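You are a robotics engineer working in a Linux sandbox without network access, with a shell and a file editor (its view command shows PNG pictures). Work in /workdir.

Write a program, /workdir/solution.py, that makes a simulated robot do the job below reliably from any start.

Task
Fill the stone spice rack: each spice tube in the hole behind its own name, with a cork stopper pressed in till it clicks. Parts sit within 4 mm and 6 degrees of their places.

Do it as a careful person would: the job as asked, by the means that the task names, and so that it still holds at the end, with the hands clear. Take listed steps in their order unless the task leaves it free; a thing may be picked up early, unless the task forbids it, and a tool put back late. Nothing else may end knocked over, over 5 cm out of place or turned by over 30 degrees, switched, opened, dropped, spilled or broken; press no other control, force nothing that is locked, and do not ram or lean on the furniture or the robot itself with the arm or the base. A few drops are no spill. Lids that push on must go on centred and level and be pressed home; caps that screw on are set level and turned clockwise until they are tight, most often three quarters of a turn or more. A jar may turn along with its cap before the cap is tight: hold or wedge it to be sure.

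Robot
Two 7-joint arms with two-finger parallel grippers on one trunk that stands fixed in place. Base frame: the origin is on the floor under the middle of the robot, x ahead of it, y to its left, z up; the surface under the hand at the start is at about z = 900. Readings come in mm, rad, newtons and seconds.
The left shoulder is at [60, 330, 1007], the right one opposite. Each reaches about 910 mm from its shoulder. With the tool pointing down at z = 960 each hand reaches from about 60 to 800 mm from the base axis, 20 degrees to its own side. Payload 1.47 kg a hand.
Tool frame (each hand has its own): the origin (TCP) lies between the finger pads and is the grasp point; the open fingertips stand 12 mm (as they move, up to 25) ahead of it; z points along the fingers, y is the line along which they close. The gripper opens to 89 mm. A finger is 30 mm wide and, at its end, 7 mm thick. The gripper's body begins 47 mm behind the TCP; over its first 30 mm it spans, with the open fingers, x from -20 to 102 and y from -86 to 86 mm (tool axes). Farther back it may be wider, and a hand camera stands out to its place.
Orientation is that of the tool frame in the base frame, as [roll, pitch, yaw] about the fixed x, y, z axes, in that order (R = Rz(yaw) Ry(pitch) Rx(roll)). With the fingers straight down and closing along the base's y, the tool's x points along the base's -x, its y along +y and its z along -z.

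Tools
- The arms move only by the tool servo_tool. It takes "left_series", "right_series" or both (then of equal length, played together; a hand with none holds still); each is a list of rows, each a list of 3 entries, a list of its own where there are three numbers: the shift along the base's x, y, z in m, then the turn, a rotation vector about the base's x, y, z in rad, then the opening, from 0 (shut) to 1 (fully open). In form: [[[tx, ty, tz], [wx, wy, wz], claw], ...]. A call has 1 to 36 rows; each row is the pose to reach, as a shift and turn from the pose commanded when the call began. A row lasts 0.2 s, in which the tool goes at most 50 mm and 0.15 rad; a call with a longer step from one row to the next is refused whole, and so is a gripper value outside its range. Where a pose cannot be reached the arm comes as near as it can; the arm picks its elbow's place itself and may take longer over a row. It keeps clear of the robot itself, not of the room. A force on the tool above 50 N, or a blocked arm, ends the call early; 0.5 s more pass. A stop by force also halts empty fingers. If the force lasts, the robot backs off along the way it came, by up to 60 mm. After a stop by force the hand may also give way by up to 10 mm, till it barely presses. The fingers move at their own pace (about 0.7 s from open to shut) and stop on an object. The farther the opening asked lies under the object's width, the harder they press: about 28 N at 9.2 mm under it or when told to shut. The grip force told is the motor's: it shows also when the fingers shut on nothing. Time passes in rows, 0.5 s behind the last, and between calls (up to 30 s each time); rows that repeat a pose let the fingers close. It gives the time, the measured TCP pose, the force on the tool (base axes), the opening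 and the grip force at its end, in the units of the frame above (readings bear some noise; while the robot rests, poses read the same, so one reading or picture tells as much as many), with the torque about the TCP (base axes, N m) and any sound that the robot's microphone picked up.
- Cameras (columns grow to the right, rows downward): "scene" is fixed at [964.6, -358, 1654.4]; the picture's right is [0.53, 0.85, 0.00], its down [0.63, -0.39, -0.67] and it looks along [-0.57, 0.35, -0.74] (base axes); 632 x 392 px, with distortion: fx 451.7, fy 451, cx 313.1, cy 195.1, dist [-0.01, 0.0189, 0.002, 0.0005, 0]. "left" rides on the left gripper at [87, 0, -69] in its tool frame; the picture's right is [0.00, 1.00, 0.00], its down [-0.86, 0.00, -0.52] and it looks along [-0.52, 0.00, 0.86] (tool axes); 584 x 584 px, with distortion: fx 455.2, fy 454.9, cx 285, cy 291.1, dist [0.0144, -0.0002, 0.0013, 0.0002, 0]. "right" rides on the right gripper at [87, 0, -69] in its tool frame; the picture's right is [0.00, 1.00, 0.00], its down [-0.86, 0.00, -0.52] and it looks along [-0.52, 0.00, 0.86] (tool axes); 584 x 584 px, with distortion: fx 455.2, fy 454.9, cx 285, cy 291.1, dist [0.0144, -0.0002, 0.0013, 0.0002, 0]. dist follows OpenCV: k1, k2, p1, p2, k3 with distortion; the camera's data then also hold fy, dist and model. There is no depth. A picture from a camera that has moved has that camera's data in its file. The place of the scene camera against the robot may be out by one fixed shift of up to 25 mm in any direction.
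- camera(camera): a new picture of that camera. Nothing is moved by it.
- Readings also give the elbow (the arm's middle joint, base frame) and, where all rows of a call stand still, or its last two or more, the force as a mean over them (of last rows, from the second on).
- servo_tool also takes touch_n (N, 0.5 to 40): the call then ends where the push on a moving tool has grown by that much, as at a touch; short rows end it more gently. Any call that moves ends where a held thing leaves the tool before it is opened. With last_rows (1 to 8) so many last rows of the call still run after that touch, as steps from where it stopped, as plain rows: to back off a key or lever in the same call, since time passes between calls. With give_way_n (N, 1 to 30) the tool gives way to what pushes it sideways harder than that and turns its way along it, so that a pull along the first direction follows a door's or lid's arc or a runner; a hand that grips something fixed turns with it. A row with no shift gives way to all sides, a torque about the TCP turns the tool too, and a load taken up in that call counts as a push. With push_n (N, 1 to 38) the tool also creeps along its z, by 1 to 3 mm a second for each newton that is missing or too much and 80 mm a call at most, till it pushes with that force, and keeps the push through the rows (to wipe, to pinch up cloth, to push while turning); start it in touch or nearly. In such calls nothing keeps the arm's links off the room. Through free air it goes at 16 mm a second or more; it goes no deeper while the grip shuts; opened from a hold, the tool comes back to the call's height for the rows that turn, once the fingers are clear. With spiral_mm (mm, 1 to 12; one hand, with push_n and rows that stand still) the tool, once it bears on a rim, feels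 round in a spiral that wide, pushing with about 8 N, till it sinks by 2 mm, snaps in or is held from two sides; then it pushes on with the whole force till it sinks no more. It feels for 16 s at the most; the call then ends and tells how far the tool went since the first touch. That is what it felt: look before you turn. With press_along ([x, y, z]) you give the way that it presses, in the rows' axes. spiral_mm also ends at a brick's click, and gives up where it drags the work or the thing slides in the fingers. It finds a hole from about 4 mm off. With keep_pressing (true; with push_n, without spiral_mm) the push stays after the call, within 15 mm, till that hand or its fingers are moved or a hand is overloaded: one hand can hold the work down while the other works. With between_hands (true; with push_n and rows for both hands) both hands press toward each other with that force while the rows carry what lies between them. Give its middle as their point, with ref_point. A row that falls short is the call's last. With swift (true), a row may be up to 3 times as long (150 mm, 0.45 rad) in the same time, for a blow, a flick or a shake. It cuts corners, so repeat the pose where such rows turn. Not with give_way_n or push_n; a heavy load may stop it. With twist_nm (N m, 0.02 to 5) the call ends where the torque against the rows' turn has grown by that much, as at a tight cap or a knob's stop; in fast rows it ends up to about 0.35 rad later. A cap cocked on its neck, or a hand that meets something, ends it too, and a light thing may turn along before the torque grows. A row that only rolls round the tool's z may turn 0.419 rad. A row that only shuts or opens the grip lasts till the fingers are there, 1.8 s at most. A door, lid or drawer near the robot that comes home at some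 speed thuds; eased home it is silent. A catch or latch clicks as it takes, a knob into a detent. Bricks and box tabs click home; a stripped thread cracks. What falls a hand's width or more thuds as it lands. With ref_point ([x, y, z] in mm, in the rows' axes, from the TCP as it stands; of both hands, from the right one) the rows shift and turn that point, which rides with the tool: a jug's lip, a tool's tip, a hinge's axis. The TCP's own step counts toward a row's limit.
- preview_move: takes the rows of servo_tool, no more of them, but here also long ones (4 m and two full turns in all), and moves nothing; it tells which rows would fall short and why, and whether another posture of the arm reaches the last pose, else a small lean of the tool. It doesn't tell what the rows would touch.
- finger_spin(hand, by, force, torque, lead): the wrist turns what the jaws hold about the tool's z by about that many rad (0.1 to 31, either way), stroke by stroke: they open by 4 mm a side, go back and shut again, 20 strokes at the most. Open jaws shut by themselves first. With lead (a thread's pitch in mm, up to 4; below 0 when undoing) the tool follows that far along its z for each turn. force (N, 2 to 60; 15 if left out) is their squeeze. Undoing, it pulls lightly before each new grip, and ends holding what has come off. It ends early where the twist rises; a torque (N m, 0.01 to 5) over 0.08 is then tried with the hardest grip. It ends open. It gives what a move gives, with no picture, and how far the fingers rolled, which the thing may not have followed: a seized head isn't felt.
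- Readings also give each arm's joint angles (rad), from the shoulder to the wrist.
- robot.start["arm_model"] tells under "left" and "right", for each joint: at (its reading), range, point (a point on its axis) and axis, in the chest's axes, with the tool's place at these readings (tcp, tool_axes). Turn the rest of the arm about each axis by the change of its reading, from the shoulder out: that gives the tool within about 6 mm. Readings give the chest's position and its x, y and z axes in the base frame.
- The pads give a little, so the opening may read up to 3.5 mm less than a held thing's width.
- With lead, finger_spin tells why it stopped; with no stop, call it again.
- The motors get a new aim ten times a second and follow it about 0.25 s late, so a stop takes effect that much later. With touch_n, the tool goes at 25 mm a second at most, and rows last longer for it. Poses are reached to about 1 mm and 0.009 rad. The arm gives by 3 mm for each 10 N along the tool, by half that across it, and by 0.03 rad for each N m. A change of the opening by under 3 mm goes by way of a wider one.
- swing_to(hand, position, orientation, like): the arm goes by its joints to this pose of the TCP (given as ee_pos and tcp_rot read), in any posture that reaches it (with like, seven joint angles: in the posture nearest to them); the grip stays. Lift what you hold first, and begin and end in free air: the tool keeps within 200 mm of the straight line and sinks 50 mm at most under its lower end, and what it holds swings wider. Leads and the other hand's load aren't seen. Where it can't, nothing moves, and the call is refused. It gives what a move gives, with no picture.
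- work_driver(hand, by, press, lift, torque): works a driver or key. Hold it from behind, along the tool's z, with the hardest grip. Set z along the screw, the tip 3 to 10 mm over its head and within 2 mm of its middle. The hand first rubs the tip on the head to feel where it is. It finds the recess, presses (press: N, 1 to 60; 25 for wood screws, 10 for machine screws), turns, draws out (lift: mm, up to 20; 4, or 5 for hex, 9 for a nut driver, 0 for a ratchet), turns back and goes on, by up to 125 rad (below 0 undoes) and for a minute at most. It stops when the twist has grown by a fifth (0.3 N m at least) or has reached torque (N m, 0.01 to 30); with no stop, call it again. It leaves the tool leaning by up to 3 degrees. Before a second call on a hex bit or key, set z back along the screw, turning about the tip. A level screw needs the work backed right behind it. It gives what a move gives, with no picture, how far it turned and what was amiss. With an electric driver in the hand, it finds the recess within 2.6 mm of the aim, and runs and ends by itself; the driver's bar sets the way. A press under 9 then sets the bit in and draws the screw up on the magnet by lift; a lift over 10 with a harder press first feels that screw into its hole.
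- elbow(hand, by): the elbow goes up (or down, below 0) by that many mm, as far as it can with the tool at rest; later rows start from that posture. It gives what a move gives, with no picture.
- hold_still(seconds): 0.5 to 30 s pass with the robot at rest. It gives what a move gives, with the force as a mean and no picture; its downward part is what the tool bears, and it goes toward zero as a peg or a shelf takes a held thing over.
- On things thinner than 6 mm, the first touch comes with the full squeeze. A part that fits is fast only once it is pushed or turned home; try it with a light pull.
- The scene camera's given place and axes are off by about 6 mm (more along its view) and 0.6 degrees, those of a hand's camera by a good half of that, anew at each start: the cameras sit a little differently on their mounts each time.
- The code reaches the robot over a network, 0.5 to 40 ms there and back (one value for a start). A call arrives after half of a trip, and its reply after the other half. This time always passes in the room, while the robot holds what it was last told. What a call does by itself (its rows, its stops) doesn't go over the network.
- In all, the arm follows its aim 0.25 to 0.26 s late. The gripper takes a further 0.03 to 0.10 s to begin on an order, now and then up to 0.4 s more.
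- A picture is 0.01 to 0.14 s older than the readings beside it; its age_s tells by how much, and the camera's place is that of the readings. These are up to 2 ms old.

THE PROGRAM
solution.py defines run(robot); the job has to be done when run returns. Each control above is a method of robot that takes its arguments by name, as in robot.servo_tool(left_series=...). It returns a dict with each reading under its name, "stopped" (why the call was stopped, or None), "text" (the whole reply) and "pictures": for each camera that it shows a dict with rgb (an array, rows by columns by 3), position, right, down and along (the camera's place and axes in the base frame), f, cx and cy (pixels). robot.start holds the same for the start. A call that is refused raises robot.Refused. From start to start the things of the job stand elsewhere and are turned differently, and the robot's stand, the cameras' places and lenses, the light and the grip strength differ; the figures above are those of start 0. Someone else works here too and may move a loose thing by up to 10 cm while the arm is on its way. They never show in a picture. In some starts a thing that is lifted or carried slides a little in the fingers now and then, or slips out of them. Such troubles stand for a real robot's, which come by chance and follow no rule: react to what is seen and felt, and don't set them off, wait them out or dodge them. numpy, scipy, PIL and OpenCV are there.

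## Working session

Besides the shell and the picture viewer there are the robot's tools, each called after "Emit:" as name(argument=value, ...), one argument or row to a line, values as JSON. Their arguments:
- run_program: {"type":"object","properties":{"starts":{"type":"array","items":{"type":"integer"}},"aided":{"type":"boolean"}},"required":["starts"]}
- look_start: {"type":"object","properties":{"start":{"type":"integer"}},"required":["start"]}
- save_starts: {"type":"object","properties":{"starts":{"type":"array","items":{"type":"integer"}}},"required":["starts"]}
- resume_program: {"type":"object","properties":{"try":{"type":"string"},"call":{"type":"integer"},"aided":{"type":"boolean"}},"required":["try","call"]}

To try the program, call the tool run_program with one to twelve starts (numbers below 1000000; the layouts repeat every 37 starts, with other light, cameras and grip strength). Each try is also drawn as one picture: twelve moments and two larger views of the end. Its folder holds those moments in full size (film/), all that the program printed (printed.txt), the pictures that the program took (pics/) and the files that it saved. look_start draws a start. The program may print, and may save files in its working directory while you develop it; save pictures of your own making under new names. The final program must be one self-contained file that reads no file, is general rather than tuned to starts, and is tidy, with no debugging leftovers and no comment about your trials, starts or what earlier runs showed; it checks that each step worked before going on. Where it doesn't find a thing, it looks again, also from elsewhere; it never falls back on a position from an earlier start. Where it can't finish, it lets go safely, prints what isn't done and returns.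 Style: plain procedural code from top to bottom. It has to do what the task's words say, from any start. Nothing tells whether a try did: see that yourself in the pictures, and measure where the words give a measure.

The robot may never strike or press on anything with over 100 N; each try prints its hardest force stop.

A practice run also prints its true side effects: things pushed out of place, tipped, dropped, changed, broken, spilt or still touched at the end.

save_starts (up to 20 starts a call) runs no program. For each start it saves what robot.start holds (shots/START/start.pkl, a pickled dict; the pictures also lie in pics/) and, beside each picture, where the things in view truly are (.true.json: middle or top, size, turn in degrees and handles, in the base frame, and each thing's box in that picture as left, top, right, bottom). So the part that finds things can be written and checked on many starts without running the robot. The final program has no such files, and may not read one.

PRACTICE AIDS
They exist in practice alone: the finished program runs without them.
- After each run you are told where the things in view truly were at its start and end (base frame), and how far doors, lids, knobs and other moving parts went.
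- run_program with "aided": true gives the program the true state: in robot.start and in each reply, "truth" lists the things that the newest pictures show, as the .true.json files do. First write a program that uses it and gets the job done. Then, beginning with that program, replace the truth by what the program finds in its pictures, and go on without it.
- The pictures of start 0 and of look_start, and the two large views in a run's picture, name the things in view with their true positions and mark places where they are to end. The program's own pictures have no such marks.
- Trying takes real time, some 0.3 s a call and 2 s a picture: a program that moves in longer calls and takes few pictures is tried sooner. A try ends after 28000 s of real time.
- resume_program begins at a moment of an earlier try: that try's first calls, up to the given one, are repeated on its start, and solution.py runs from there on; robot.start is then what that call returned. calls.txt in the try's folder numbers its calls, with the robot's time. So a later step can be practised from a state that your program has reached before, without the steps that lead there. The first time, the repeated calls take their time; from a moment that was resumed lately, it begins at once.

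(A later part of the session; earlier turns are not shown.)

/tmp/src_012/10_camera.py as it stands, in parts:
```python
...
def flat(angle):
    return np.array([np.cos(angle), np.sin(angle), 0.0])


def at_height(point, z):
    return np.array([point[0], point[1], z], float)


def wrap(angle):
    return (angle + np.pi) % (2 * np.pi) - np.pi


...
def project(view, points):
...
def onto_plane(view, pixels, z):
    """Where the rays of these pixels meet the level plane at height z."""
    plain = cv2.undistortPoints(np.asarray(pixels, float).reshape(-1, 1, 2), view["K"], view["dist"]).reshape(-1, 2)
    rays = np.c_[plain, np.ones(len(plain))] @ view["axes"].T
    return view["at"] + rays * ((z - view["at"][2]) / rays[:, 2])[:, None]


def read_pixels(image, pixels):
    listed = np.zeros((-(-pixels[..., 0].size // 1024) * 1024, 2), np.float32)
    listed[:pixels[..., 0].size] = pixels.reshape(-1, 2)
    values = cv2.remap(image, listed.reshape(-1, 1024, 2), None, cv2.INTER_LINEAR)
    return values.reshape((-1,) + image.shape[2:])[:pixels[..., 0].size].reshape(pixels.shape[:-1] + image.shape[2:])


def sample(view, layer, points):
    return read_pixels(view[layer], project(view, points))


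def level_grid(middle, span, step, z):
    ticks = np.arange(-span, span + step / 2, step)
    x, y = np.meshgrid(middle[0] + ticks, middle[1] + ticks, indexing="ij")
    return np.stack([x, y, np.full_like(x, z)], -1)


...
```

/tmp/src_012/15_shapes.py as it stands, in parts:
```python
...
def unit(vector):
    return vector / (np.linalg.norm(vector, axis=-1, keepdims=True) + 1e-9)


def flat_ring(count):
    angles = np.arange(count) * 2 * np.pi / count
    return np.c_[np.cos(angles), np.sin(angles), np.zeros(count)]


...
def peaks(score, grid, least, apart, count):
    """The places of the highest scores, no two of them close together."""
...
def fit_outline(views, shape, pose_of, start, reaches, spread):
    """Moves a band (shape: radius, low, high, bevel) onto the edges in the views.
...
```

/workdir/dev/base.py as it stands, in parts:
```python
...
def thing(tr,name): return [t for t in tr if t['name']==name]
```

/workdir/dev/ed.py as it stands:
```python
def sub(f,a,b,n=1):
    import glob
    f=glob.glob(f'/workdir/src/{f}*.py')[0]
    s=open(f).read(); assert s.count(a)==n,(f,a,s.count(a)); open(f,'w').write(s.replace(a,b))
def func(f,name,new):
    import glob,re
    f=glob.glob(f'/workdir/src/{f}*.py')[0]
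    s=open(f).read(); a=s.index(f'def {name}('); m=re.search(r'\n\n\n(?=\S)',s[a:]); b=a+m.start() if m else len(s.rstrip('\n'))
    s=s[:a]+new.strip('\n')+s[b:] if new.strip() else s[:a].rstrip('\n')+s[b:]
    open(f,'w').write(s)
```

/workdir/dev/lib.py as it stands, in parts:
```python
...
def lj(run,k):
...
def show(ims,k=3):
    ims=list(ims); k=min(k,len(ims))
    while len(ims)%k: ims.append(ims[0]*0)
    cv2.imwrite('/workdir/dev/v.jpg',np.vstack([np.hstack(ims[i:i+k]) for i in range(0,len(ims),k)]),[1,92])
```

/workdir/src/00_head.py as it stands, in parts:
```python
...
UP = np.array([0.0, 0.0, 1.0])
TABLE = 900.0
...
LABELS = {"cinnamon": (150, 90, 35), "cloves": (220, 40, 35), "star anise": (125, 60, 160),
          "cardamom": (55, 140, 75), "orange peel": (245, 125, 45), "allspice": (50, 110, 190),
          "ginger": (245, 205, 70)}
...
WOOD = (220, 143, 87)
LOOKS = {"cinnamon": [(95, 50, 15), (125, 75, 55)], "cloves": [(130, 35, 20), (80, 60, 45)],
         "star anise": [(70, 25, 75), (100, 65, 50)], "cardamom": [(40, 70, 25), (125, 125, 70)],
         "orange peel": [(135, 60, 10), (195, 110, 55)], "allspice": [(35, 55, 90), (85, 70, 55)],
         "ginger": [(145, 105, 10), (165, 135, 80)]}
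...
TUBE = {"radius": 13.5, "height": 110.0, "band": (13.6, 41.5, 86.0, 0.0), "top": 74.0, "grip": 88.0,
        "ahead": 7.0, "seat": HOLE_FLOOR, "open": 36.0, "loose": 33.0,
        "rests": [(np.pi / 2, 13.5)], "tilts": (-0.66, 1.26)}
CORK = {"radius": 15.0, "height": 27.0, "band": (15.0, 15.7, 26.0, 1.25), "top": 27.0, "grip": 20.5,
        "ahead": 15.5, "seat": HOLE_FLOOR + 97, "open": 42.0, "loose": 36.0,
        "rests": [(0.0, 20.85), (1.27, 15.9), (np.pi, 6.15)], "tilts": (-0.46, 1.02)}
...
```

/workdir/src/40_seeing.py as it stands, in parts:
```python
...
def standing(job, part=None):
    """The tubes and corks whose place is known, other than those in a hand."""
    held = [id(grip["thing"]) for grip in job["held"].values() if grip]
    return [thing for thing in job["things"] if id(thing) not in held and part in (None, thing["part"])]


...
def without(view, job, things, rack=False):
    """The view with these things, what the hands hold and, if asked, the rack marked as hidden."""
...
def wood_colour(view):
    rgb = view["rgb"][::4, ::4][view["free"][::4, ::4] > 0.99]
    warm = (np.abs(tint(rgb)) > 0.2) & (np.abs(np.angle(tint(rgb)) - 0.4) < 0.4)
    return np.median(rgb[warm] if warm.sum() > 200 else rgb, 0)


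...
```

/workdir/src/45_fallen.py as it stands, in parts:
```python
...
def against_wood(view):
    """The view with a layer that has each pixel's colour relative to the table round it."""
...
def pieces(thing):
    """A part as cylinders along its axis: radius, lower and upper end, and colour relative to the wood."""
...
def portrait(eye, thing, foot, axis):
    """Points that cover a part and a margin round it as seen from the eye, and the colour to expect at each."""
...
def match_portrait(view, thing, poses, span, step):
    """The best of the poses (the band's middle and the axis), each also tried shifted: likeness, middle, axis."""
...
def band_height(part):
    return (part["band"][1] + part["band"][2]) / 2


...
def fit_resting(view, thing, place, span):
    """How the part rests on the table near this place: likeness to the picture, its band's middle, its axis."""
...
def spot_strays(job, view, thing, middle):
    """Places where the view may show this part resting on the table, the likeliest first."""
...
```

```bash
cd /workdir && cat > /tmp/e4.py <<'E'
exec(open('/workdir/dev/ed.py').read())
func('45','match_portrait','''def match_portrait(view, thing, poses, span, step):
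    """The best of the poses (the band's middle and the axis), each also tried shifted: likeness, middle, axis."""
    best = (-np.inf, *poses[0])
    shifts = level_grid((0, 0), span, step, 0).reshape(-1, 3)
    for middle, axis in poses:
        points, colours = portrait(view["at"], thing, middle - axis * band_height(thing["part"]), axis)
        pixels = project(view, points) + (project(view, middle + shifts) - project(view, middle))[:, None]
        free = read_pixels(view["free"], pixels)[..., None]
        seen = read_pixels(view["contrast"], pixels)
        seen = (seen - (seen * free).sum(1, keepdims=True) / (free.sum(1, keepdims=True) + 1e-6)) * free
        seen, wanted = seen.reshape(len(shifts), -1), (colours - colours.mean(0)).ravel()
        likeness = seen @ unit(wanted) / np.maximum(np.linalg.norm(seen, axis=1), 0.6 * np.linalg.norm(wanted))
        if likeness.max() > best[0]:
            best = (likeness.max(), middle + shifts[likeness.argmax()], axis)
    return best
''')
func('45','spot_strays','''def spot_strays(job, view, thing, middle):
    """Places where the view may show this part resting on the table, the likeliest first."""
    view = against_wood(without(view, job, standing(job), rack=True))
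    grid, colour = level_grid(middle, 280, 2.5, TABLE + 15), pieces(thing)[0][3]
    seen, free = sample(view, "contrast", grid), sample(view, "free", grid)
    like = np.clip(seen @ colour / (colour @ colour), 0, 0.6) / 0.6 * np.clip(unit(seen) @ unit(colour), 0, 1) ** 4
    foreign = np.clip(np.linalg.norm(seen, axis=-1) / 0.25 - 1, 0, 1)
    blobs = cv2.GaussianBlur(like * free, (0, 0), 3.5) * (1 - cv2.GaussianBlur(foreign * free, (0, 0), 14)) ** 2
    fits = [fit_resting(view, thing, place, 14) for place in peaks(blobs, grid, 0.08, 35, 6)]
    log("spot_strays", [(round(a, 2), b, c) for a, b, c in fits])
    return [place for likeness, place, _ in sorted(fits, key=lambda fit: -fit[0]) if likeness > 0.6]
''')
E
python /tmp/e4.py; cat > dev/t21.py <<'E'
exec(open('/workdir/dev/lib.py').read())
import sys
from multiprocessing import Pool
cv2.setNumThreads(1)
def log(*a): global LAST; LAST=a
def one(a):
    run,k=a; R=[]
    job,h,v=lj(run,k); T=job['truth']
    mid=onto_plane(v,[[292,292]],TABLE)[0]
    things=[{'part':CORK}]+[{'part':TUBE,'name':nm} for nm in LABELS if all(t.get('name')!=nm for t in job['things'])]
    for th in things:
        spot_strays(job,v,th,mid)
        nm=th.get('name','cork'); TT=[t for t in T if t['name'].startswith(nm) and all(np.linalg.norm(o['foot'][:2]-t['centre'][:2])>5 for o in job['things']) and t['centre'][2]>890]
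        got=[]
        for l,m,a in LAST[1]:
            c=m+a*(th['part']['height']/2-band_height(th['part']))
            t=min(TT,key=lambda t:np.linalg.norm(c[:2]-t['centre'][:2])) if TT else None
            if t and np.linalg.norm(c[:2]-t['centre'][:2])<12:
                got.append(id(t)); R.append(('hit',nm,t['tilt'],l,np.linalg.norm(c[:2]-t['centre'][:2]),round(np.degrees(np.arccos(a[2]))),(np.degrees(np.arctan2(a[1],a[0]))-t['yaw'])%360,run[9:],k))
            else: R.append(('false',nm,l,run[9:],k,m.round()))
        for t in TT:
            if id(t) not in got and sample(v,'free',np.array(t['centre'],float)+15*flat_ring(8)).min()>0.99 and np.abs(mid[:2]-t['centre'][:2]).max()<260: R.append(('miss',nm,t['tilt'],run[9:],k))
    return R
jobs=[(run,k) for run in ('013_start40','013_start46','013_start50','013_start57') for k in range(38,len(glob.glob(f'/workdir/runs/{run}/j*.pkl'))+1)]
R=sum(Pool(8).map(one,jobs),[])
for key in sorted({(r[1],r[2]) for r in R if r[0]=='hit'}):
    H=[r for r in R if r[0]=='hit' and r[1:3]==key]
    print(key,len(H),'like',np.percentile([r[3] for r in H],[0,25,50,100]),'err',np.percentile([r[4] for r in H],[50,75,100]),'wrong class',[(r[3],r[5],r[7],r[8]) for r in H if abs(r[5]-r[2])>20], 'yaw',sorted(round(r[6]) for r in H) if 5<key[1]<170 else '')
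print('false',sorted([(float(r[2]),r[1],*r[3:5],r[5][:2].tolist()) for r in R if r[0]=='false' and r[2]>0.5],reverse=True)[:14])
print('miss',[r[1:] for r in R if r[0]=='miss'])
E
nproc; time OMP_NUM_THREADS=1 python dev/t21.py | sed 's/np.float64//g'
```

```text
2
('cardamom', 90) 19 like [0.45 0.48 0.51 0.63] err [ 6.53  7.96 11.06] wrong class [] yaw [6, 27, 90, 91, 92, 193, 193, 264, 265, 266, 268, 270, 270, 270, 270, 270, 271, 272, 272]
('cork', 0) 4 like [0.51 0.7  0.77 0.77] err [10.76 11.76 11.94] wrong class [((0.77), 73, '57', 41), ((0.51), 73, '57', 44), ((0.77), 73, '57', 47), ((0.76), 73, '57', 48)] yaw 
('cork', 73) 12 like [0.58 0.64 0.68 0.82] err [4.46 6.88 8.76] wrong class [] yaw [79, 90, 102, 102, 103, 116, 137, 246, 259, 265, 268, 269]
('cork', 90) 1 like [0.79 0.79 0.79 0.79] err [2.08 2.08 2.08] wrong class [] yaw [275]
('cork', 180) 17 like [0.71 0.76 0.79 0.84] err [0.76 1.06 4.24] wrong class [((0.76), 73, '57', 38)] yaw 
('ginger', 0) 1 like [0.44 0.44 0.44 0.44] err [11.56 11.56 11.56] wrong class [((0.44), 90, '57', 46)] yaw 
('ginger', 90) 8 like [0.28 0.37 0.41 0.49] err [ 7.5   8.1  10.79] wrong class [] yaw [78, 80, 82, 83, 84, 84, 87, 89]
('orange peel', 90) 5 like [0.41 0.49 0.49 0.6 ] err [7.9  9.1  9.45] wrong class [] yaw [89, 95, 104, 212, 213]
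('star anise', 90) 15 like [0.44 0.5  0.58 0.7 ] err [3.62 8.23 8.83] wrong class [] yaw [90, 260, 265, 266, 267, 267, 267, 268, 270, 270, 270, 270, 270, 272, 272]
false [(0.79, 'cork', '57', 46, [573.0, -61.0]), (0.78, 'cork', '50', 45, [728.0, -222.0]), (0.77, 'cork', '57', 44, [564.0, -56.0]), (0.76, 'cork', '57', 47, [401.0, -126.0]), (0.76, 'cork', '50', 50, [556.0, -180.0]), (0.76, 'cork', '50', 42, [731.0, -223.0]), (0.75, 'cork', '57', 43, [554.0, -60.0]), (0.75, 'cork', '40', 40, [429.0, -51.0]), (0.74, 'cork', '57', 43, [299.0, 45.0]), (0.74, 'cork', '40', 38, [616.0, 20.0]), (0.73, 'orange peel', '50', 39, [618.0, -88.0]), (0.72, 'cork', '57', 48, [573.0, -78.0]), (0.72, 'cork', '50', 54, [737.0, -255.0]), (0.72, 'cork', '50', 43, [757.0, -19.0])]
miss [('cork', 180, '40', 38), ('cardamom', 0, '40', 38), ('cork', 180, '40', 42), ('cork', 180, '40', 46), ('cork', 180, '46', 39), ('cork', 73, '46', 39), ('cork', 73, '46', 39), ('ginger', 90, '46', 39), ('cork', 73, '46', 40), ('cork', 180, '46', 40), ('cork', 180, '46', 41), ('cork', 73, '46', 41), ('cork', 73, '46', 41), ('cork', 180, '46', 41), ('cork', 180, '46', 42), ('cork', 180, '46', 42), ('cork', 180, '46', 43), ('cork', 180, '46', 44), ('cork', 73, '46', 44), ('ginger', 90, '46', 45), ('ginger', 90, '46', 46), ('cork', 180, '46', 47), ('cork', 73, '46', 47), ('cork', 180, '46', 48), ('cork', 73, '46', 48), ('cork', 73, '46', 48), ('cork', 180, '46', 50), ('cork', 180, '46', 51), ('cork', 73, '46', 51), ('cork', 73, '46', 51), ('cork', 180, '46', 51), ('cork', 180, '46', 52), ('cork', 73, '46', 52), ('cork', 180, '46', 52), ('cork', 180, '46', 53), ('cork', 73, '46', 54), ('cork', 180, '46', 54), ('cork', 180, '50', 39), ('ginger', 90, '50', 40), ('ginger', 90, '50', 41), ('cork', 73, '50', 42), ('cork',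 180, '50', 49), ('ginger', 90, '50', 49), ('cork', 180, '50', 50), ('ginger', 90, '50', 50), ('ginger', 90, '50', 52), ('orange peel', 90, '57', 38), ('ginger', 0, '57', 38), ('cork', 0, '57', 39), ('cork', 180, '57', 39), ('ginger', 0, '57', 39), ('orange peel', 90, '57', 41), ('cork', 180, '57', 43), ('ginger', 0, '57', 43), ('cork', 180, '57', 44), ('cork', 180, '57', 44), ('ginger', 0, '57', 44), ('ginger', 0, '57', 45), ('cork', 180, '57', 46), ('cork', 180, '57', 47), ('cork', 180, '57', 48), ('cork', 180, '57', 48)]
real	5m40.740s
user	10m44.286s
sys	0m24.815s
```

```bash
cd /workdir && cat > dev/t22.py <<'E'
exec(open('/workdir/dev/lib.py').read())
ims=[]
def pic(c): return cv2.resize(np.clip(128+110*c.reshape(27,27,3),0,255).astype(np.uint8)[:,:,::-1],(180,180),interpolation=cv2.INTER_NEAREST)
for run,k,nm,near in (('013_start57',43,'cork',(562,-67)),('013_start46',47,'cork',(394,-113)),('013_start46',51,'cork',(512,-120)),('013_start46',53,'cork',(490,-247)),('013_start57',48,'cork',(562,-67)),('013_start46',43,'cardamom',(551,-62)),('013_start50',42,'ginger',(606,-95)),('013_start57',43,'orange peel',(467,-26))):
    job,h,v=lj(run,k); t=min([t for t in job['truth'] if t['name'].startswith(nm)],key=lambda t:np.linalg.norm(np.subtract(t['centre'][:2],near)))
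    th={'part':CORK} if nm=='cork' else {'part':TUBE,'name':nm}
    v=against_wood(without(v,job,standing(job),rack=True))
    t0=time.time(); l,m,a=fit_resting(v,th,np.array(t['centre'],float),14); print(t['centre'],t['tilt'],l,m,a,time.time()-t0)
    p,c=portrait(v['at'],th,m-a*band_height(th['part']),a)
    ims+=[pic(c),pic(sample(v,'contrast',p)*sample(v,'free',p)[:,None])]
show(ims,8)
E
python dev/t22.py
```

```text
[562.0, -67.0, 913.0] 180 0.7509737841526677 [554.  -59.6 915.9] [ 0.54 -0.79  0.3 ] 0.9556145668029785
[394.0, -113.0, 913.0] 180 0.6977342712104377 [ 394.   -112.6   906.15] [ 0. -0. -1.] 0.9595520496368408
[512.0, -120.0, 914.0] 73 0.5604833443846592 [ 515.  -119.   915.9] [0.94 0.17 0.3 ] 0.9162788391113281
[490.0, -247.0, 914.0] 73 0.361465411940329 [ 502.2 -257.2  915.9] [-0.6   0.74  0.3 ] 0.7767422199249268
[562.0, -67.0, 913.0] 180 0.7581674878158767 [562.   -68.   906.15] [ 0. -0. -1.] 0.7005717754364014
[551.0, -62.0, 914.0] 90 0.49641011137002344 [555.6 -60.  913.5] [0.98 0.22 0.  ] 0.6193544864654541
[606.0, -95.0, 914.0] 90 0.4082864775471071 [614.6 -88.8 913.5] [ 0.98 -0.18  0.  ] 0.612295389175415
[467.0, -26.0, 913.0] 90 0.6017245890330966 [461.  -18.  913.5] [-0.99  0.12  0.  ] 0.9213180541992188
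```

View /workdir/dev/v.jpg

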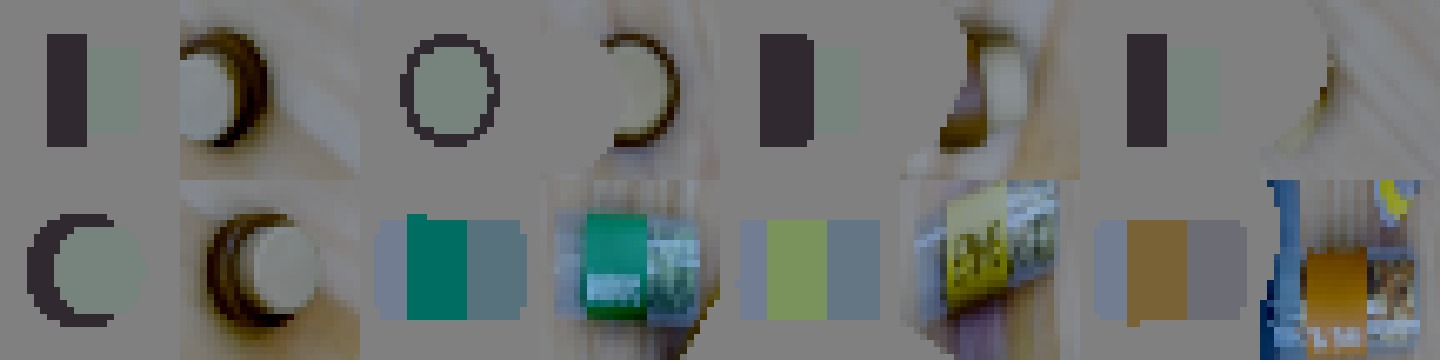

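```bash
cd /workdir && cat > src/45_fallen.py <<'E'
# ---------------------------------------------------------------- finding a part that has fallen


def standing_out(contrast):
    """Colours relative to the wood as four numbers: three for the way in which they differ, one for how clearly."""
    size = np.linalg.norm(contrast, axis=-1, keepdims=True)
    clearly = size ** 3 / (size ** 3 + 0.36 ** 3)
    return np.float32(np.concatenate([unit(contrast) * clearly, clearly], -1))


def against_wood(view):
    """The view with a layer that tells how each pixel stands out from the table round it."""
    colour = view["log"] - np.log(wood_colour(view) + 14)
    hue = np.abs(colour - colour.mean(2, keepdims=True)).max(2, keepdims=True)
    wood = np.float32((hue < 0.2) & (np.abs(colour[..., :1]) < 0.25)) * view["free"][..., None]
    around = cv2.GaussianBlur(colour * wood, (0, 0), 15) / (cv2.GaussianBlur(wood, (0, 0), 15)[..., None] + 0.02)
    return {**view, "contrast": standing_out(colour - around)}


def pieces(thing):
    """A part as cylinders along its axis, its band first: radius, lower and upper end, and how it stands out."""
    if thing["part"] is CORK:
        shapes = [(14.7, 14.7, 27, (90, 50, 25)), (11.2, 0, 14.7, (190, 135, 72))]
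    else:
        shapes = [(13.5, 41.5, 86, 0.75 * np.array(LABELS[thing["name"]])),
                  (13.3, 0, 41.5, 0.5 * np.add(LOOKS[thing["name"]][1], (130, 100, 85))),
                  (13.3, 86, 110, (175, 122, 90))]
    return [(*shape, standing_out(np.log(np.add(colour, 14) / np.add(WOOD, 14)))) for *shape, colour in shapes]


def band_height(part):
    return (part["band"][1] + part["band"][2]) / 2


def leaning(heading, lean):
    return np.sin(lean) * flat(heading) + np.cos(lean) * UP


def portrait(eye, thing, foot, axis):
    """Points that cover a part and a margin round it as seen from the eye, and what to expect at each."""
    middle, size = foot + axis * thing["part"]["height"] / 2, thing["part"]["height"] / 2 + 12
    side = unit(np.cross(eye - middle, axis + 1e-3))
    cells = level_grid((0, 0), 1, 1 / 12, 0).reshape(-1, 3)
    points = middle + 25 * cells[:, :1] * side + size * cells[:, 1:2] * unit(np.cross(eye - middle, side))
    rays = (points - foot)[:, None] + np.arange(-40, 40)[:, None] * unit(points - eye)[:, None]
    heights = rays @ axis
    radii = np.sqrt(np.maximum((rays ** 2).sum(-1) - heights ** 2, 0))
    wanted, nearest = np.zeros((len(points), 4)), np.full(len(points), np.inf)
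    for radius, low, high, looks in pieces(thing):
        inside = (radii < radius) & (heights > low) & (heights < high)
        hit = inside.any(1) & (inside.argmax(1) < nearest)
        wanted[hit], nearest[hit] = looks, inside.argmax(1)[hit]
    return points, wanted


def match_portrait(view, thing, poses, span, step):
    """The best of the poses (the band's middle and the axis), each also tried shifted: likeness, middle, axis."""
    best = (-np.inf, *poses[0])
    shifts = level_grid((0, 0), span, step, 0).reshape(-1, 3)
    for middle, axis in poses:
        points, wanted = portrait(view["at"], thing, middle - axis * band_height(thing["part"]), axis)
        pixels = project(view, points) + (project(view, middle + shifts) - project(view, middle))[:, None]
        seen, free = read_pixels(view["contrast"], pixels), read_pixels(view["free"], pixels)[..., None]
        seen = (seen - (seen * free).sum(1, keepdims=True) / (free.sum(1, keepdims=True) + 1e-6)) * free
        seen, wanted = seen.reshape(len(shifts), -1), (wanted - wanted.mean(0)).ravel()
        likeness = seen @ unit(wanted) / np.maximum(np.linalg.norm(seen, axis=1), 0.7 * np.linalg.norm(wanted))
        if likeness.max() > best[0]:
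            best = (likeness.max(), middle + shifts[likeness.argmax()], axis)
    return best


def fit_resting(view, thing, place, step):
    """How the part rests on the table near this place: likeness to the picture, its band's middle, its axis."""
    poses = [(at_height(place, TABLE + height), leaning(heading, lean)) for lean, height in thing["part"]["rests"]
             for heading in (np.arange(24) * np.pi / 12 if 0 < lean < np.pi else [0])]
    _, middle, axis = match_portrait(view, thing, poses, 14, step)
    poses = [(middle, Rotation.from_rotvec(turn * UP).apply(axis)) for turn in np.linspace(-0.2, 0.2, 11)]
    return match_portrait(view, thing, poses, 1.5 * step, step / 4)


def spot_strays(job, view, thing, middle):
    """Places where the view may show this part resting on the table, the likeliest first."""
    view = against_wood(without(view, job, standing(job), rack=True))
    grid = level_grid(middle, 280, 2.5, TABLE + 15)
    seen = sample(view, "contrast", grid) * sample(view, "free", grid)[..., None]
    like = np.clip(seen[..., :3] @ unit(pieces(thing)[0][3][:3]), 0, 1) ** 3
    blobs = cv2.GaussianBlur(like, (0, 0), 3.5) * (1 - cv2.GaussianBlur(seen[..., 3], (0, 0), 14)) ** 2
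    fits = [fit_resting(view, thing, place, 3.5) for place in peaks(blobs, grid, 0.06, 35, 6)]
    log("spot_strays", [(round(a, 2), b, c) for a, b, c in fits])
    return [place for likeness, place, _ in sorted(fits, key=lambda fit: -fit[0]) if likeness > 0.6]
E
python - <<'E'
s=open('/workdir/dev/t21.py').read()
s=s.replace("    mid=onto_plane","    job['things']=[o for o in job['things'] if o['part'] is TUBE or any(t['tilt']<5 and np.linalg.norm(o['foot'][:2]-t['centre'][:2])<5 for t in T)]\n    mid=onto_plane").replace('Pool(8)','Pool(2)').replace("range(38,len(glob.glob(f'/workdir/runs/{run}/j*.pkl'))+1)]","range(38,len(glob.glob(f'/workdir/runs/{run}/j*.pkl'))+1) if k<43 or k%2]")
open('/workdir/dev/t21.py','w').write(s)
E
time OMP_NUM_THREADS=1 python dev/t21.py | sed 's/np.float64//g'
```

```text
('cardamom', 0) 1 like [0.42 0.42 0.42 0.42] err [9.03 9.03 9.03] wrong class [((0.42), 90, '40', 38)] yaw 
('cardamom', 90) 13 like [0.54 0.59 0.63 0.73] err [ 7.86  9.42 11.89] wrong class [] yaw [88, 88, 88, 260, 265, 266, 266, 267, 268, 268, 268, 268, 268]
('cork', 0) 3 like [0.73 0.76 0.78 0.86] err [0.58 1.55 2.51] wrong class [] yaw 
('cork', 73) 19 like [0.62 0.77 0.8  0.9 ] err [ 8.75 10.77 11.96] wrong class [((0.89), 0, '46', 39), ((0.85), 0, '46', 39), ((0.81), 0, '46', 40), ((0.9), 0, '46', 42), ((0.83), 0, '46', 43), ((0.9), 0, '46', 47), ((0.84), 0, '46', 49), ((0.87), 0, '46', 51), ((0.8), 0, '46', 53), ((0.62), 0, '50', 49), ((0.8), 0, '50', 51)] yaw [65, 65, 65, 65, 65, 65, 69, 78, 86, 86, 112, 112, 112, 165, 174, 201, 202, 258, 262]
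('cork', 180) 14 like [0.45 0.68 0.75 0.83] err [ 5.47  7.09 10.61] wrong class [((0.77), 73, '40', 38), ((0.68), 73, '40', 41), ((0.78), 73, '46', 39), ((0.79), 73, '46', 39), ((0.82), 73, '46', 42), ((0.79), 73, '46', 43), ((0.83), 73, '57', 38), ((0.76), 73, '57', 39), ((0.74), 73, '57', 43)] yaw 
('ginger', 0) 3 like [0.51 0.51 0.51 0.51] err [10.46 10.72 10.97] wrong class [((0.51), 90, '57', 38), ((0.51), 90, '57', 45), ((0.51), 90, '57', 45)] yaw 
('ginger', 90) 4 like [0.55 0.59 0.64 0.68] err [ 9.84 10.31 11.13] wrong class [] yaw [87, 92, 263, 272]
('orange peel', 90) 2 like [0.48 0.48 0.48 0.48] err [7.13 7.26 7.39] wrong class [] yaw [89, 98]
('star anise', 90) 9 like [0.52 0.67 0.71 0.76] err [5.56 6.15 7.24] wrong class [] yaw [91, 263, 268, 268, 268, 268, 268, 271, 271]
false [(0.88, 'cork', '46', 41, [490.0, -241.0]), (0.81, 'cork', '46', 42, [382.0, 120.0]), (0.79, 'cork', '50', 43, [758.0, -20.0]), (0.79, 'cork', '46', 42, [616.0, -252.0]), (0.78, 'cork', '50', 45, [726.0, -223.0]), (0.78, 'cork', '46', 51, [607.0, -255.0]), (0.77, 'cork', '57', 40, [523.0, -235.0]), (0.77, 'cork', '46', 49, [609.0, -251.0]), (0.75, 'cork', '50', 40, [554.0, -186.0]), (0.75, 'cork', '46', 51, [404.0, -123.0]), (0.75, 'cork', '40', 40, [430.0, -52.0]), (0.74, 'orange peel', '50', 39, [618.0, -86.0]), (0.74, 'cork', '57', 43, [556.0, -57.0]), (0.74, 'cork', '46', 41, [402.0, -123.0])]
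miss [('cork', 180, '40', 42), ('cork', 180, '46', 40), ('cork', 180, '46', 41), ('cork', 73, '46', 41), ('cork', 180, '46', 41), ('cork', 180, '46', 42), ('ginger', 90, '46', 45), ('cork', 180, '46', 47), ('cork', 180, '46', 51), ('cork', 180, '46', 51), ('cork', 180, '46', 53), ('cork', 180, '50', 39), ('cork', 73, '50', 40), ('ginger', 90, '50', 40), ('cork', 180, '50', 41), ('ginger', 90, '50', 41), ('ginger', 90, '50', 42), ('ginger', 90, '50', 45), ('cork', 180, '50', 49), ('ginger', 90, '50', 49), ('ginger', 90, '50', 51), ('cork', 90, '50', 53), ('orange peel', 90, '57', 38), ('cork', 180, '57', 39), ('ginger', 0, '57', 39), ('cork', 180, '57', 40), ('cork', 180, '57', 41), ('orange peel', 90, '57', 41), ('cork', 180, '57', 42), ('cork', 180, '57', 43), ('ginger', 0, '57', 43), ('cork', 180, '57', 45), ('cork', 180, '57', 47), ('cork', 180, '57', 47)]
real	3m0.422s
user	5m36.409s
sys	0m1.934s
```

```bash
cd /workdir && cat > dev/t23.py <<'E'
exec(open('/workdir/dev/lib.py').read())
ims=[]
def contrast(view):
    colour = view["log"] - np.log(wood_colour(view) + 14)
    hue = np.abs(colour - colour.mean(2, keepdims=True)).max(2, keepdims=True)
    wood = np.float32((hue < 0.2) & (np.abs(colour[..., :1]) < 0.25)) * view["free"][..., None]
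    return colour-cv2.GaussianBlur(colour * wood, (0, 0), 15) / (cv2.GaussianBlur(wood, (0, 0), 15)[..., None] + 0.02)
L=(('013_start57',43,'cork',(562,-67)),('013_start46',51,'cork',(512,-120)),('013_start46',42,'cork',(490,-247)),('013_start50',42,'cork',(729,-234)),('013_start50',42,'cork',(608,-254)),('013_start40',43,'cork',(616,8)),('013_start46',43,'cardamom',(551,-62)),('013_start50',42,'ginger',(606,-95)),('013_start57',43,'orange peel',(467,-26)),('013_start40',43,'star',(553,-25)))
rows=[[],[],[],[]]
for run,k,nm,near in L:
    job,h,v=lj(run,k); t=min([t for t in job['truth'] if t['name'].startswith(nm)],key=lambda t:np.linalg.norm(np.subtract(t['centre'][:2],near)))
    s=30 if nm=='cork' else 70
    g=level_grid(t['centre'],s,s/75,914)[:150,:150]; v['c']=np.float32(contrast(v)); c=sample(v,'c',g)
    rows[0].append(sample(v,'rgb',g)[:,:,::-1].astype(np.uint8))
    for r,x in zip(rows[1:],(c[...,0]/1.2,(c[...,0]-c[...,1])/0.4,(c[...,1]-c[...,2])/0.8)): r.append(cv2.applyColorMap(np.clip(128+127*x,0,255).astype(np.uint8),cv2.COLORMAP_JET))
show(sum(rows,[]),len(L))
E
python dev/t23.py
```

```text
(no output)
```

View /workdir/dev/v.jpg

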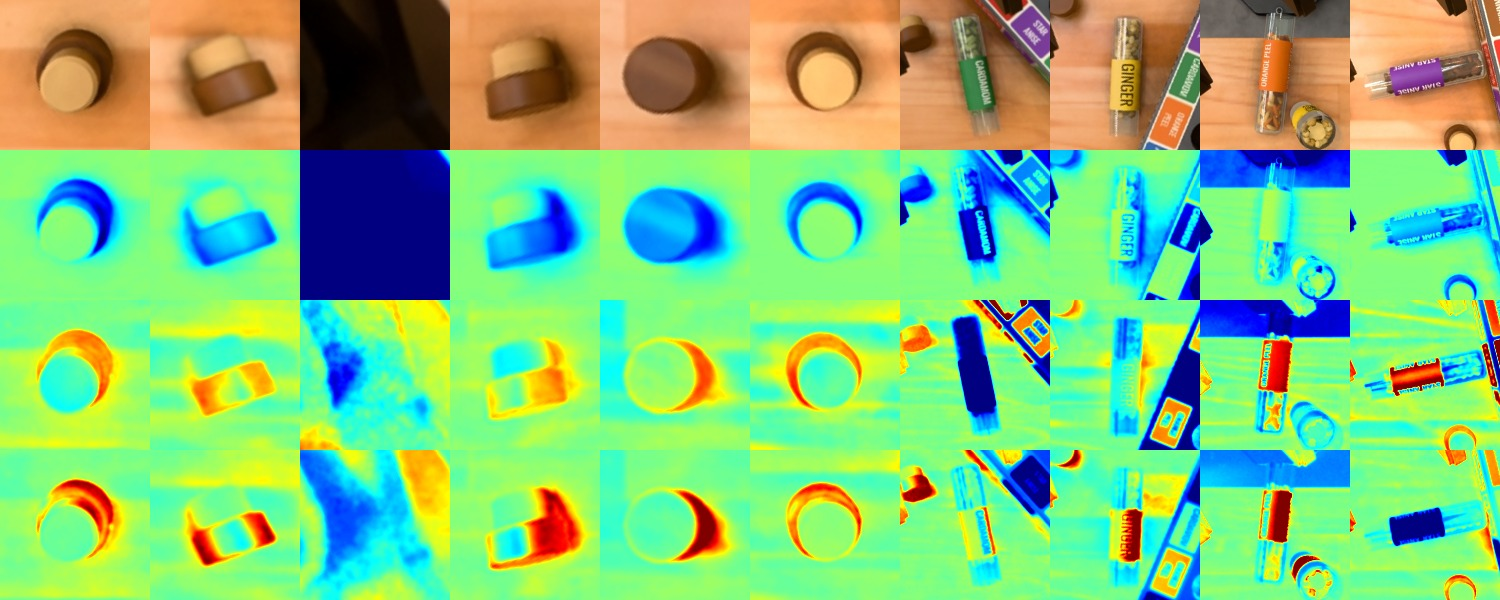

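```bash
cd /workdir && cat > /tmp/e5.py <<'E'
exec(open('/workdir/dev/ed.py').read())
func('45','standing_out','''def standing_out(contrast, part):
    """Three numbers for a colour relative to the wood: how dark, how red and how yellow it is; a cork is just dark."""
    red, green, blue = np.moveaxis(contrast, -1, 0)
    numbers = np.stack([np.maximum(-red - 0.2, 0) / 0.4, (red - green) / 0.3, (green - blue) / 0.6], -1)
    return np.float32(np.clip(numbers, -1, 1) * ((1, 0.4, 0) if part is CORK else (0.7, 1, 1)))
''')
sub('45','def against_wood(view):','def against_wood(view, part):')
sub('45','standing_out(colour - around)','standing_out(colour - around, part)')
func('45','pieces','''def pieces(thing):
    """A part as cylinders along its axis, its band first: radius, lower and upper end, and how it stands out."""
    if thing["part"] is CORK:
        shapes = [(14.7, 14.7, 27, (105, 58, 30)), (11.2, 0, 14.7, (185, 130, 72))]
    else:
        shapes = [(13.5, 41.5, 86, 0.85 * np.array(LABELS[thing["name"]]) - (0, 0, 15)),
                  (13.3, 0, 41.5, 0.5 * np.add(LOOKS[thing["name"]][1], (130, 100, 85))),
                  (13.3, 86, 110, (175, 128, 90))]
    return [(*shape, standing_out(np.log(np.add(colour, 14) / np.add(WOOD, 14)), thing["part"]))
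            for *shape, colour in shapes]
''')
sub('45','np.zeros((len(points), 4))','np.zeros_like(points)')
func('45','spot_strays','''def spot_strays(job, view, thing, middle):
    """Places where the view may show this part resting on the table, the likeliest first."""
    view = against_wood(without(view, job, standing(job), rack=True), thing["part"])
    grid, band = level_grid(middle, 280, 2.5, TABLE + 15), pieces(thing)[0][3]
    seen = sample(view, "contrast", grid) * sample(view, "free", grid)[..., None]
    like = np.clip(seen @ band / (band @ band), 0, 1) * (unit(seen) @ unit(band)) ** 2
    foreign = np.clip(2 * np.linalg.norm(seen, axis=-1) - 0.6, 0, 1)
    blobs = cv2.GaussianBlur(like, (0, 0), 4) * (1 - cv2.GaussianBlur(foreign, (0, 0), 16)) ** 2
    fits = [fit_resting(view, thing, place, 3.5) for place in peaks(blobs, grid, 0.06, 35, 6)]
    log("spot_strays", [(round(a, 2), b, c) for a, b, c in fits])
    return [place for likeness, place, _ in sorted(fits, key=lambda fit: -fit[0]) if likeness > 0.6]
''')
E
python /tmp/e5.py; cat > dev/t22.py <<'E'
exec(open('/workdir/dev/lib.py').read())
ims=[]
def pic(c): return cv2.resize(np.clip(128+120*c.reshape(25,25,3),0,255).astype(np.uint8)[:,:,::-1],(150,150),interpolation=cv2.INTER_NEAREST)
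L=(('013_start57',43,'cork',(562,-67)),('013_start46',51,'cork',(512,-120)),('013_start46',47,'cork',(394,-113)),('013_start50',42,'cork',(729,-234)),('013_start50',42,'cork',(608,-254)),('013_start40',43,'cork',(616,8)),('013_start46',43,'cardamom',(551,-62)),('013_start50',42,'ginger',(606,-95)),('013_start57',43,'orange peel',(467,-26)),('013_start40',43,'star anise',(553,-25)))
for run,k,nm,near in L:
    job,h,v=lj(run,k); t=min([t for t in job['truth'] if t['name'].startswith(nm)],key=lambda t:np.linalg.norm(np.subtract(t['centre'][:2],near)))
    th={'part':CORK} if nm=='cork' else {'part':TUBE,'name':nm}
    v=against_wood(without(v,job,[],rack=True),th['part'])
    t0=time.time(); l,m,a=fit_resting(v,th,np.array(t['centre'],float),2); print(t['centre'],t['tilt'],t['yaw'],round(l,2),m+a*(th['part']['height']/2-band_height(th['part']))-t['centre'],np.degrees([np.arccos(a[2]),np.arctan2(a[1],a[0])]),round(time.time()-t0,1))
    p,c=portrait(v['at'],th,m-a*band_height(th['part']),a)
    ims+=[pic(c),pic(sample(v,'contrast',p)*sample(v,'free',p)[:,None])]
show(ims,10)
E
python dev/t22.py
```

```text
[562.0, -67.0, 913.0] 180 -8.0 0.82 [ 0.  -1.   0.5] [180.   -11.46] 0.6
[512.0, -120.0, 914.0] 73 -65.0 0.83 [-0.9  -0.27 -0.28] [72.77 10.42] 0.6
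[394.0, -113.0, 913.0] 180 138.0 0.88 [0.  0.5 0.5] [180.   -11.46] 0.6
[729.0, -234.0, 914.0] 73 -86.0 0.81 [ 8.93 10.75 -0.28] [  72.77 -147.71] 0.5
[608.0, -254.0, 913.0] 0 -113.0 0.83 [0.5 2.5 0.5] [0. 0.] 0.6
[616.0, 8.0, 913.0] 180 19.0 0.86 [0.  0.  0.5] [180.   -11.46] 0.6
[551.0, -62.0, 914.0] 90 102.0 0.78 [ 2.89  0.92 -0.5 ] [90.   10.42] 0.6
[606.0, -95.0, 914.0] 90 -92.0 0.63 [ 0.26  0.85 -0.5 ] [90.   -2.29] 0.7
[467.0, -26.0, 913.0] 90 84.0 0.64 [-1.34 -1.24  0.5 ] [ 90.   171.88] 0.6
[553.0, -25.0, 914.0] 90 12.0 0.82 [ 0.42 -0.39 -0.5 ] [ 90.   -79.58] 0.6
```

View /workdir/dev/v.jpg

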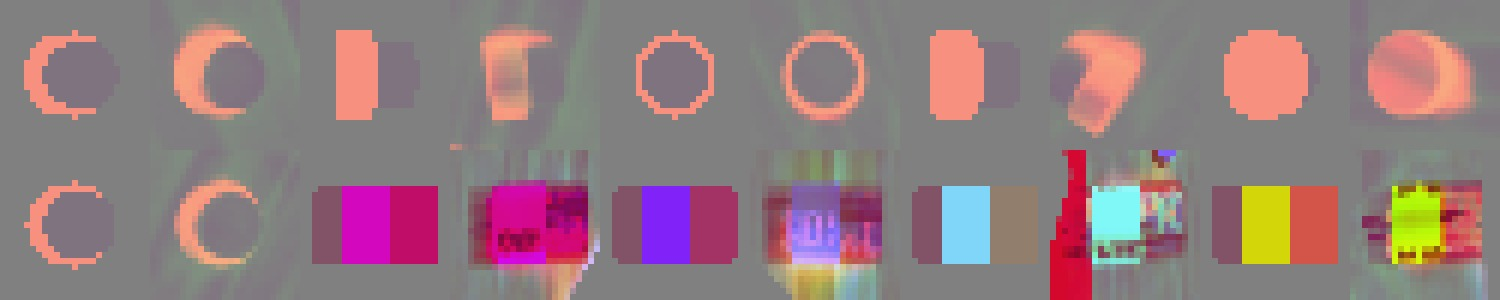

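```bash
cd /workdir && cat > /tmp/e6.py <<'E'
exec(open('/workdir/dev/ed.py').read())
func('45','match_portrait','''def likeness_at(view, thing, middle, axis, shifts):
    """How well (up to 1) the view shows the part with its band's middle here, for each of the shifts."""
    points, wanted = portrait(view["at"], thing, middle - axis * band_height(thing["part"]), axis)
    pixels = project(view, points) + (project(view, middle + shifts) - project(view, middle))[:, None]
    seen, free = read_pixels(view["contrast"], pixels), read_pixels(view["free"], pixels)[..., None]
    seen = (seen - (seen * free).sum(1, keepdims=True) / (free.sum(1, keepdims=True) + 1e-6)) * free
    seen, wanted = seen.reshape(len(shifts), -1), (wanted - wanted.mean(0)).ravel()
    return seen @ unit(wanted) / np.maximum(np.linalg.norm(seen, axis=1), 0.7 * np.linalg.norm(wanted))


def resting_guesses(views, thing, place):
    """Ways in which the part may rest near this place, the likeliest first: likeness, x, y, heading, lean, z."""
    shifts, guesses = level_grid((0, 0), 15, 2.5, 0).reshape(-1, 3), []
    for lean, height in thing["part"]["rests"]:
        for heading in np.arange(24) * np.pi / 12 if 0 < lean < np.pi else [0]:
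            middle, axis = at_height(place, TABLE + height), leaning(heading, lean)
            likeness = np.mean([likeness_at(view, thing, middle, axis, shifts) for view in views], 0)
            guesses.append((likeness.max(), *(middle + shifts[likeness.argmax()])[:2], heading, lean, middle[2]))
    return sorted(guesses, reverse=True)
''')
func('45','fit_resting','''def fit_resting(views, thing, place):
    """The foot and axis of the part that the views show resting near this place, or None."""
    part, fits = thing["part"], []
    views = [against_wood(view, part) for view in views]
    for _, x, y, heading, lean, z in resting_guesses(views, thing, place)[:10]:
        def pose_of(numbers):
            axis = leaning(numbers[2], lean)
            return at_height(numbers, z) - axis * band_height(part), axis

        numbers, share = fit_outline(views, part["band"], pose_of, [x, y, heading], (3.0, 1.5, 1.0), np.array([5, 5, 0.3]))
        foot, axis = pose_of(numbers)
        likeness = np.mean([likeness_at(view, thing, at_height(numbers, z), axis, np.zeros((1, 3))) for view in views])
        fits.append((likeness + share, foot, axis))
        log("fit_resting", round(likeness, 2), round(share, 2), numbers, lean)
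    score, foot, axis = max(fits, key=lambda fit: fit[0])
    return (foot, axis) if score > 1.0 else None
''')
sub('45','''    fits = [fit_resting(view, thing, place, 3.5) for place in peaks(blobs, grid, 0.06, 35, 6)]
    log("spot_strays", [(round(a, 2), b, c) for a, b, c in fits])
    return [place for likeness, place, _ in sorted(fits, key=lambda fit: -fit[0]) if likeness > 0.6]''',
'''    guesses = sorted((resting_guesses([view], thing, place)[0] for place in peaks(blobs, grid, 0.06, 35, 6)), reverse=True)
    log("spot_strays", np.array(guesses))
    return [at_height(guess[1:], TABLE + 15) for guess in guesses if guess[0] > 0.55]''')
E
python /tmp/e6.py; cat > dev/t24.py <<'E'
exec(open('/workdir/dev/lib.py').read())
cv2.setNumThreads(1)
from multiprocessing import Pool
def log(*a): LOG.append(a)
def one(run):
    global LOG
    n=len(glob.glob(f'/workdir/runs/{run}/j*.pkl')); out=[]
    J=[lj(run,k) for k in range(43,n+1)]
    for i in range(0,len(J),2):
        job,h,v=J[i]; mid=onto_plane(v,[[285,291]],914)[0]
        for t in job['truth']:
            if not t['name'].endswith(('tube','stopper')) or np.linalg.norm(mid[:2]-t['centre'][:2])>75 or t['centre'][2]>920: continue
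            th={'part':CORK} if 'cork' in t['name'] else {'part':TUBE,'name':t['name'][:-5]}
            for nv in (1,2):
                LOG=[]; vs=[without(x[2],job,[],rack=True) for x in J[i:i+nv]]
                fit_resting(vs,th,np.array(t['centre'],float)+[3,-4,0])
                L=sorted(LOG,key=lambda a:-a[1]-a[2]); b=L[0]; a=leaning(b[3][2],b[4]); c=b[3][:2]+a[:2]*(th['part']['height']/2-band_height(th['part']))
                riv=[x for x in L if x[4]!=b[4] or (0<x[4]<3 and abs(wrap(x[3][2]-b[3][2]))>0.4)]
                out.append(f"{run[9:]} {43+i} {t['name'][:8]:8} tilt {t['tilt']:3} views {nv} like {b[1]:.2f} share {b[2]:.2f} lean {np.degrees(b[4]):.0f} yaw {(np.degrees(b[3][2])-t['yaw'])%360 if 0<b[4]<3 else 0:.0f} err {np.linalg.norm(c-t['centre'][:2]):.1f} rival {riv[0][1]+riv[0][2] if riv else 0:.2f}")
    return out
for o in Pool(2).map(one,('013_start46','013_start50','013_start40','013_start57')): print('\n'.join(o))
E
time OMP_NUM_THREADS=1 python dev/t24.py
```

```text
46 43 cardamom tilt  90 views 1 like 0.74 share 0.57 lean 90 yaw 270 err 1.1 rival 0.88
46 43 cardamom tilt  90 views 2 like 0.75 share 0.49 lean 90 yaw 270 err 1.1 rival 1.06
46 43 cork sto tilt  73 views 1 like 0.81 share 0.66 lean 73 yaw 82 err 1.2 rival 1.25
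46 43 cork sto tilt  73 views 2 like 0.84 share 0.63 lean 73 yaw 82 err 1.2 rival 1.24
46 45 ginger t tilt  90 views 1 like 0.55 share 0.58 lean 90 yaw 94 err 16.6 rival 1.12
46 45 ginger t tilt  90 views 2 like 0.46 share 0.52 lean 90 yaw 90 err 17.4 rival 0.94
46 47 cork sto tilt 180 views 1 like 0.89 share 0.79 lean 180 yaw 0 err 0.5 rival 0.84
46 47 cork sto tilt 180 views 2 like 0.80 share 0.52 lean 180 yaw 0 err 0.4 rival 0.89
46 49 cardamom tilt  90 views 1 like 0.79 share 0.38 lean 90 yaw 270 err 1.6 rival 0.91
46 49 cardamom tilt  90 views 2 like 0.78 share 0.35 lean 90 yaw 271 err 2.7 rival 1.01
46 49 cork sto tilt  73 views 1 like 0.92 share 0.58 lean 73 yaw 83 err 1.0 rival 1.39
46 49 cork sto tilt  73 views 2 like 0.91 share 0.58 lean 73 yaw 84 err 0.9 rival 1.27
46 51 cork sto tilt  73 views 1 like 0.93 share 0.60 lean 73 yaw 206 err 0.5 rival 1.37
46 51 cork sto tilt  73 views 2 like 0.88 share 0.60 lean 73 yaw 206 err 0.5 rival 1.24
46 53 cork sto tilt 180 views 1 like 0.49 share 0.67 lean 180 yaw 0 err 0.7 rival 0.71
46 53 cork sto tilt 180 views 2 like 0.49 share 0.50 lean 180 yaw 0 err 0.6 rival 0.90
46 53 cork sto tilt   0 views 1 like 0.79 share 0.81 lean 0 yaw 0 err 0.2 rival 1.02
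46 53 cork sto tilt   0 views 2 like 0.82 share 0.67 lean 0 yaw 0 err 0.1 rival 1.11
50 45 ginger t tilt  90 views 1 like 0.50 share 0.57 lean 90 yaw 269 err 16.5 rival 1.02
50 45 ginger t tilt  90 views 2 like 0.56 share 0.52 lean 90 yaw 90 err 0.6 rival 1.02
50 47 cork sto tilt 180 views 1 like 0.71 share 0.46 lean 180 yaw 0 err 0.7 rival 0.89
50 47 cork sto tilt 180 views 2 like 0.73 share 0.54 lean 180 yaw 0 err 0.5 rival 0.82
50 49 cork sto tilt   0 views 1 like 0.77 share 0.85 lean 0 yaw 0 err 0.3 rival 1.01
50 49 cork sto tilt   0 views 2 like 0.70 share 0.79 lean 0 yaw 0 err 0.3 rival 0.97
50 49 cork sto tilt 180 views 1 like 0.52 share 0.48 lean 180 yaw 0 err 0.7 rival 0.66
50 49 cork sto tilt 180 views 2 like 0.51 share 0.46 lean 180 yaw 0 err 0.4 rival 0.80
50 51 cork sto tilt  73 views 1 like 0.90 share 0.56 lean 73 yaw 102 err 0.6 rival 1.37
50 51 cork sto tilt  73 views 2 like 0.91 share 0.62 lean 73 yaw 101 err 0.6 rival 1.24
40 43 star ani tilt  90 views 1 like 0.70 share 0.42 lean 90 yaw 278 err 0.6 rival 1.07
40 43 star ani tilt  90 views 2 like 0.68 share 0.36 lean 90 yaw 276 err 0.7 rival 1.00
40 43 cork sto tilt 180 views 1 like 0.86 share 0.44 lean 180 yaw 0 err 0.1 rival 0.94
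40 43 cork sto tilt 180 views 2 like 0.79 share 0.48 lean 180 yaw 0 err 0.8 rival 0.72
40 45 star ani tilt  90 views 1 like 0.63 share 0.67 lean 90 yaw 89 err 16.1 rival 1.05
40 45 star ani tilt  90 views 2 like 0.60 share 0.56 lean 90 yaw 89 err 16.1 rival 1.08
40 45 cork sto tilt 180 views 1 like 0.81 share 0.54 lean 180 yaw 0 err 0.1 rival 1.02
40 45 cork sto tilt 180 views 2 like 0.78 share 0.52 lean 180 yaw 0 err 0.6 rival 0.91
57 43 orange p tilt  90 views 1 like 0.57 share 0.62 lean 90 yaw 269 err 16.8 rival 1.18
57 43 orange p tilt  90 views 2 like 0.59 share 0.42 lean 90 yaw 81 err 1.2 rival 0.97
57 45 cork sto tilt 180 views 1 like 0.83 share 0.56 lean 180 yaw 0 err 0.9 rival 0.85
57 45 cork sto tilt 180 views 2 like 0.78 share 0.46 lean 180 yaw 0 err 1.0 rival 0.95
57 47 cork sto tilt   0 views 1 like 0.95 share 0.73 lean 0 yaw 0 err 0.7 rival 1.25
57 47 cork sto tilt   0 views 2 like 0.88 share 0.71 lean 0 yaw 0 err 0.5 rival 1.14
57 47 cork sto tilt 180 views 1 like 0.60 share 0.31 lean 180 yaw 0 err 2.3 rival 0.79
57 47 cork sto tilt 180 views 2 like 0.68 share 0.49 lean 180 yaw 0 err 1.2 rival 0.92
real	0m43.663s
user	1m13.902s
sys	0m1.166s
```

```bash
cd /workdir && cat > dev/t25.py <<'E'
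exec(open('/workdir/dev/lib.py').read())
ims=[]
for run,ks,nm,sg in (('013_start46',(39,43,44,49),'cardamom',270),('013_start46',(45,46),'ginger',270),('013_start50',(42,45,46),'ginger',90),('013_start57',(39,43,44),'orange peel',90),('013_start40',(42,43,44,45),'star anise',270)):
  for k in ks:
    job,h,v=lj(run,k); t=[t for t in job['truth'] if t['name'].startswith(nm)][0]
    a=flat(np.radians(t['yaw']+sg)); s=np.cross(a,UP); mid=np.array(t['centre'],float)+a*8.75
    g=mid+np.arange(-75,76,1.)[None,:,None]*a+np.arange(-25,26,1.)[:,None,None]*s+UP*6
    L=sample(v,'log',g); ims.append(cv2.resize(sample(v,'rgb',g)[:,:,::-1].astype(np.uint8),None,fx=2.4,fy=2.4))
    d=np.abs(L[17:34,3:]-L[17:34,:-3]).mean((0,2)); f=sample(v,'free',g)
    print(run[9:],k,nm,'foot side',d[15:48].mean().round(3),'mouth side',d[100:133].mean().round(3),f[17:34].min())
show(ims,4)
E
python dev/t25.py
```

```text
46 39 cardamom foot side 0.12 mouth side 0.05 1.0
46 43 cardamom foot side 0.128 mouth side 0.05 1.0
46 44 cardamom foot side 0.119 mouth side 0.062 1.0
46 49 cardamom foot side 0.133 mouth side 0.041 1.0
46 45 ginger foot side 0.107 mouth side 0.093 1.0
46 46 ginger foot side 0.127 mouth side 0.211 1.0
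50 42 ginger foot side 0.107 mouth side 0.056 1.0
50 45 ginger foot side 0.146 mouth side 0.066 1.0
50 46 ginger foot side 0.133 mouth side 0.072 1.0
57 39 orange peel foot side 0.101 mouth side 0.156 0.0
57 43 orange peel foot side 0.131 mouth side 0.168 0.0
57 44 orange peel foot side 0.156 mouth side 0.091 0.0
40 42 star anise foot side 0.074 mouth side 0.061 1.0
40 43 star anise foot side 0.09 mouth side 0.075 0.0
40 44 star anise foot side 0.067 mouth side 0.071 0.0
40 45 star anise foot side 0.125 mouth side 0.197 0.0
```

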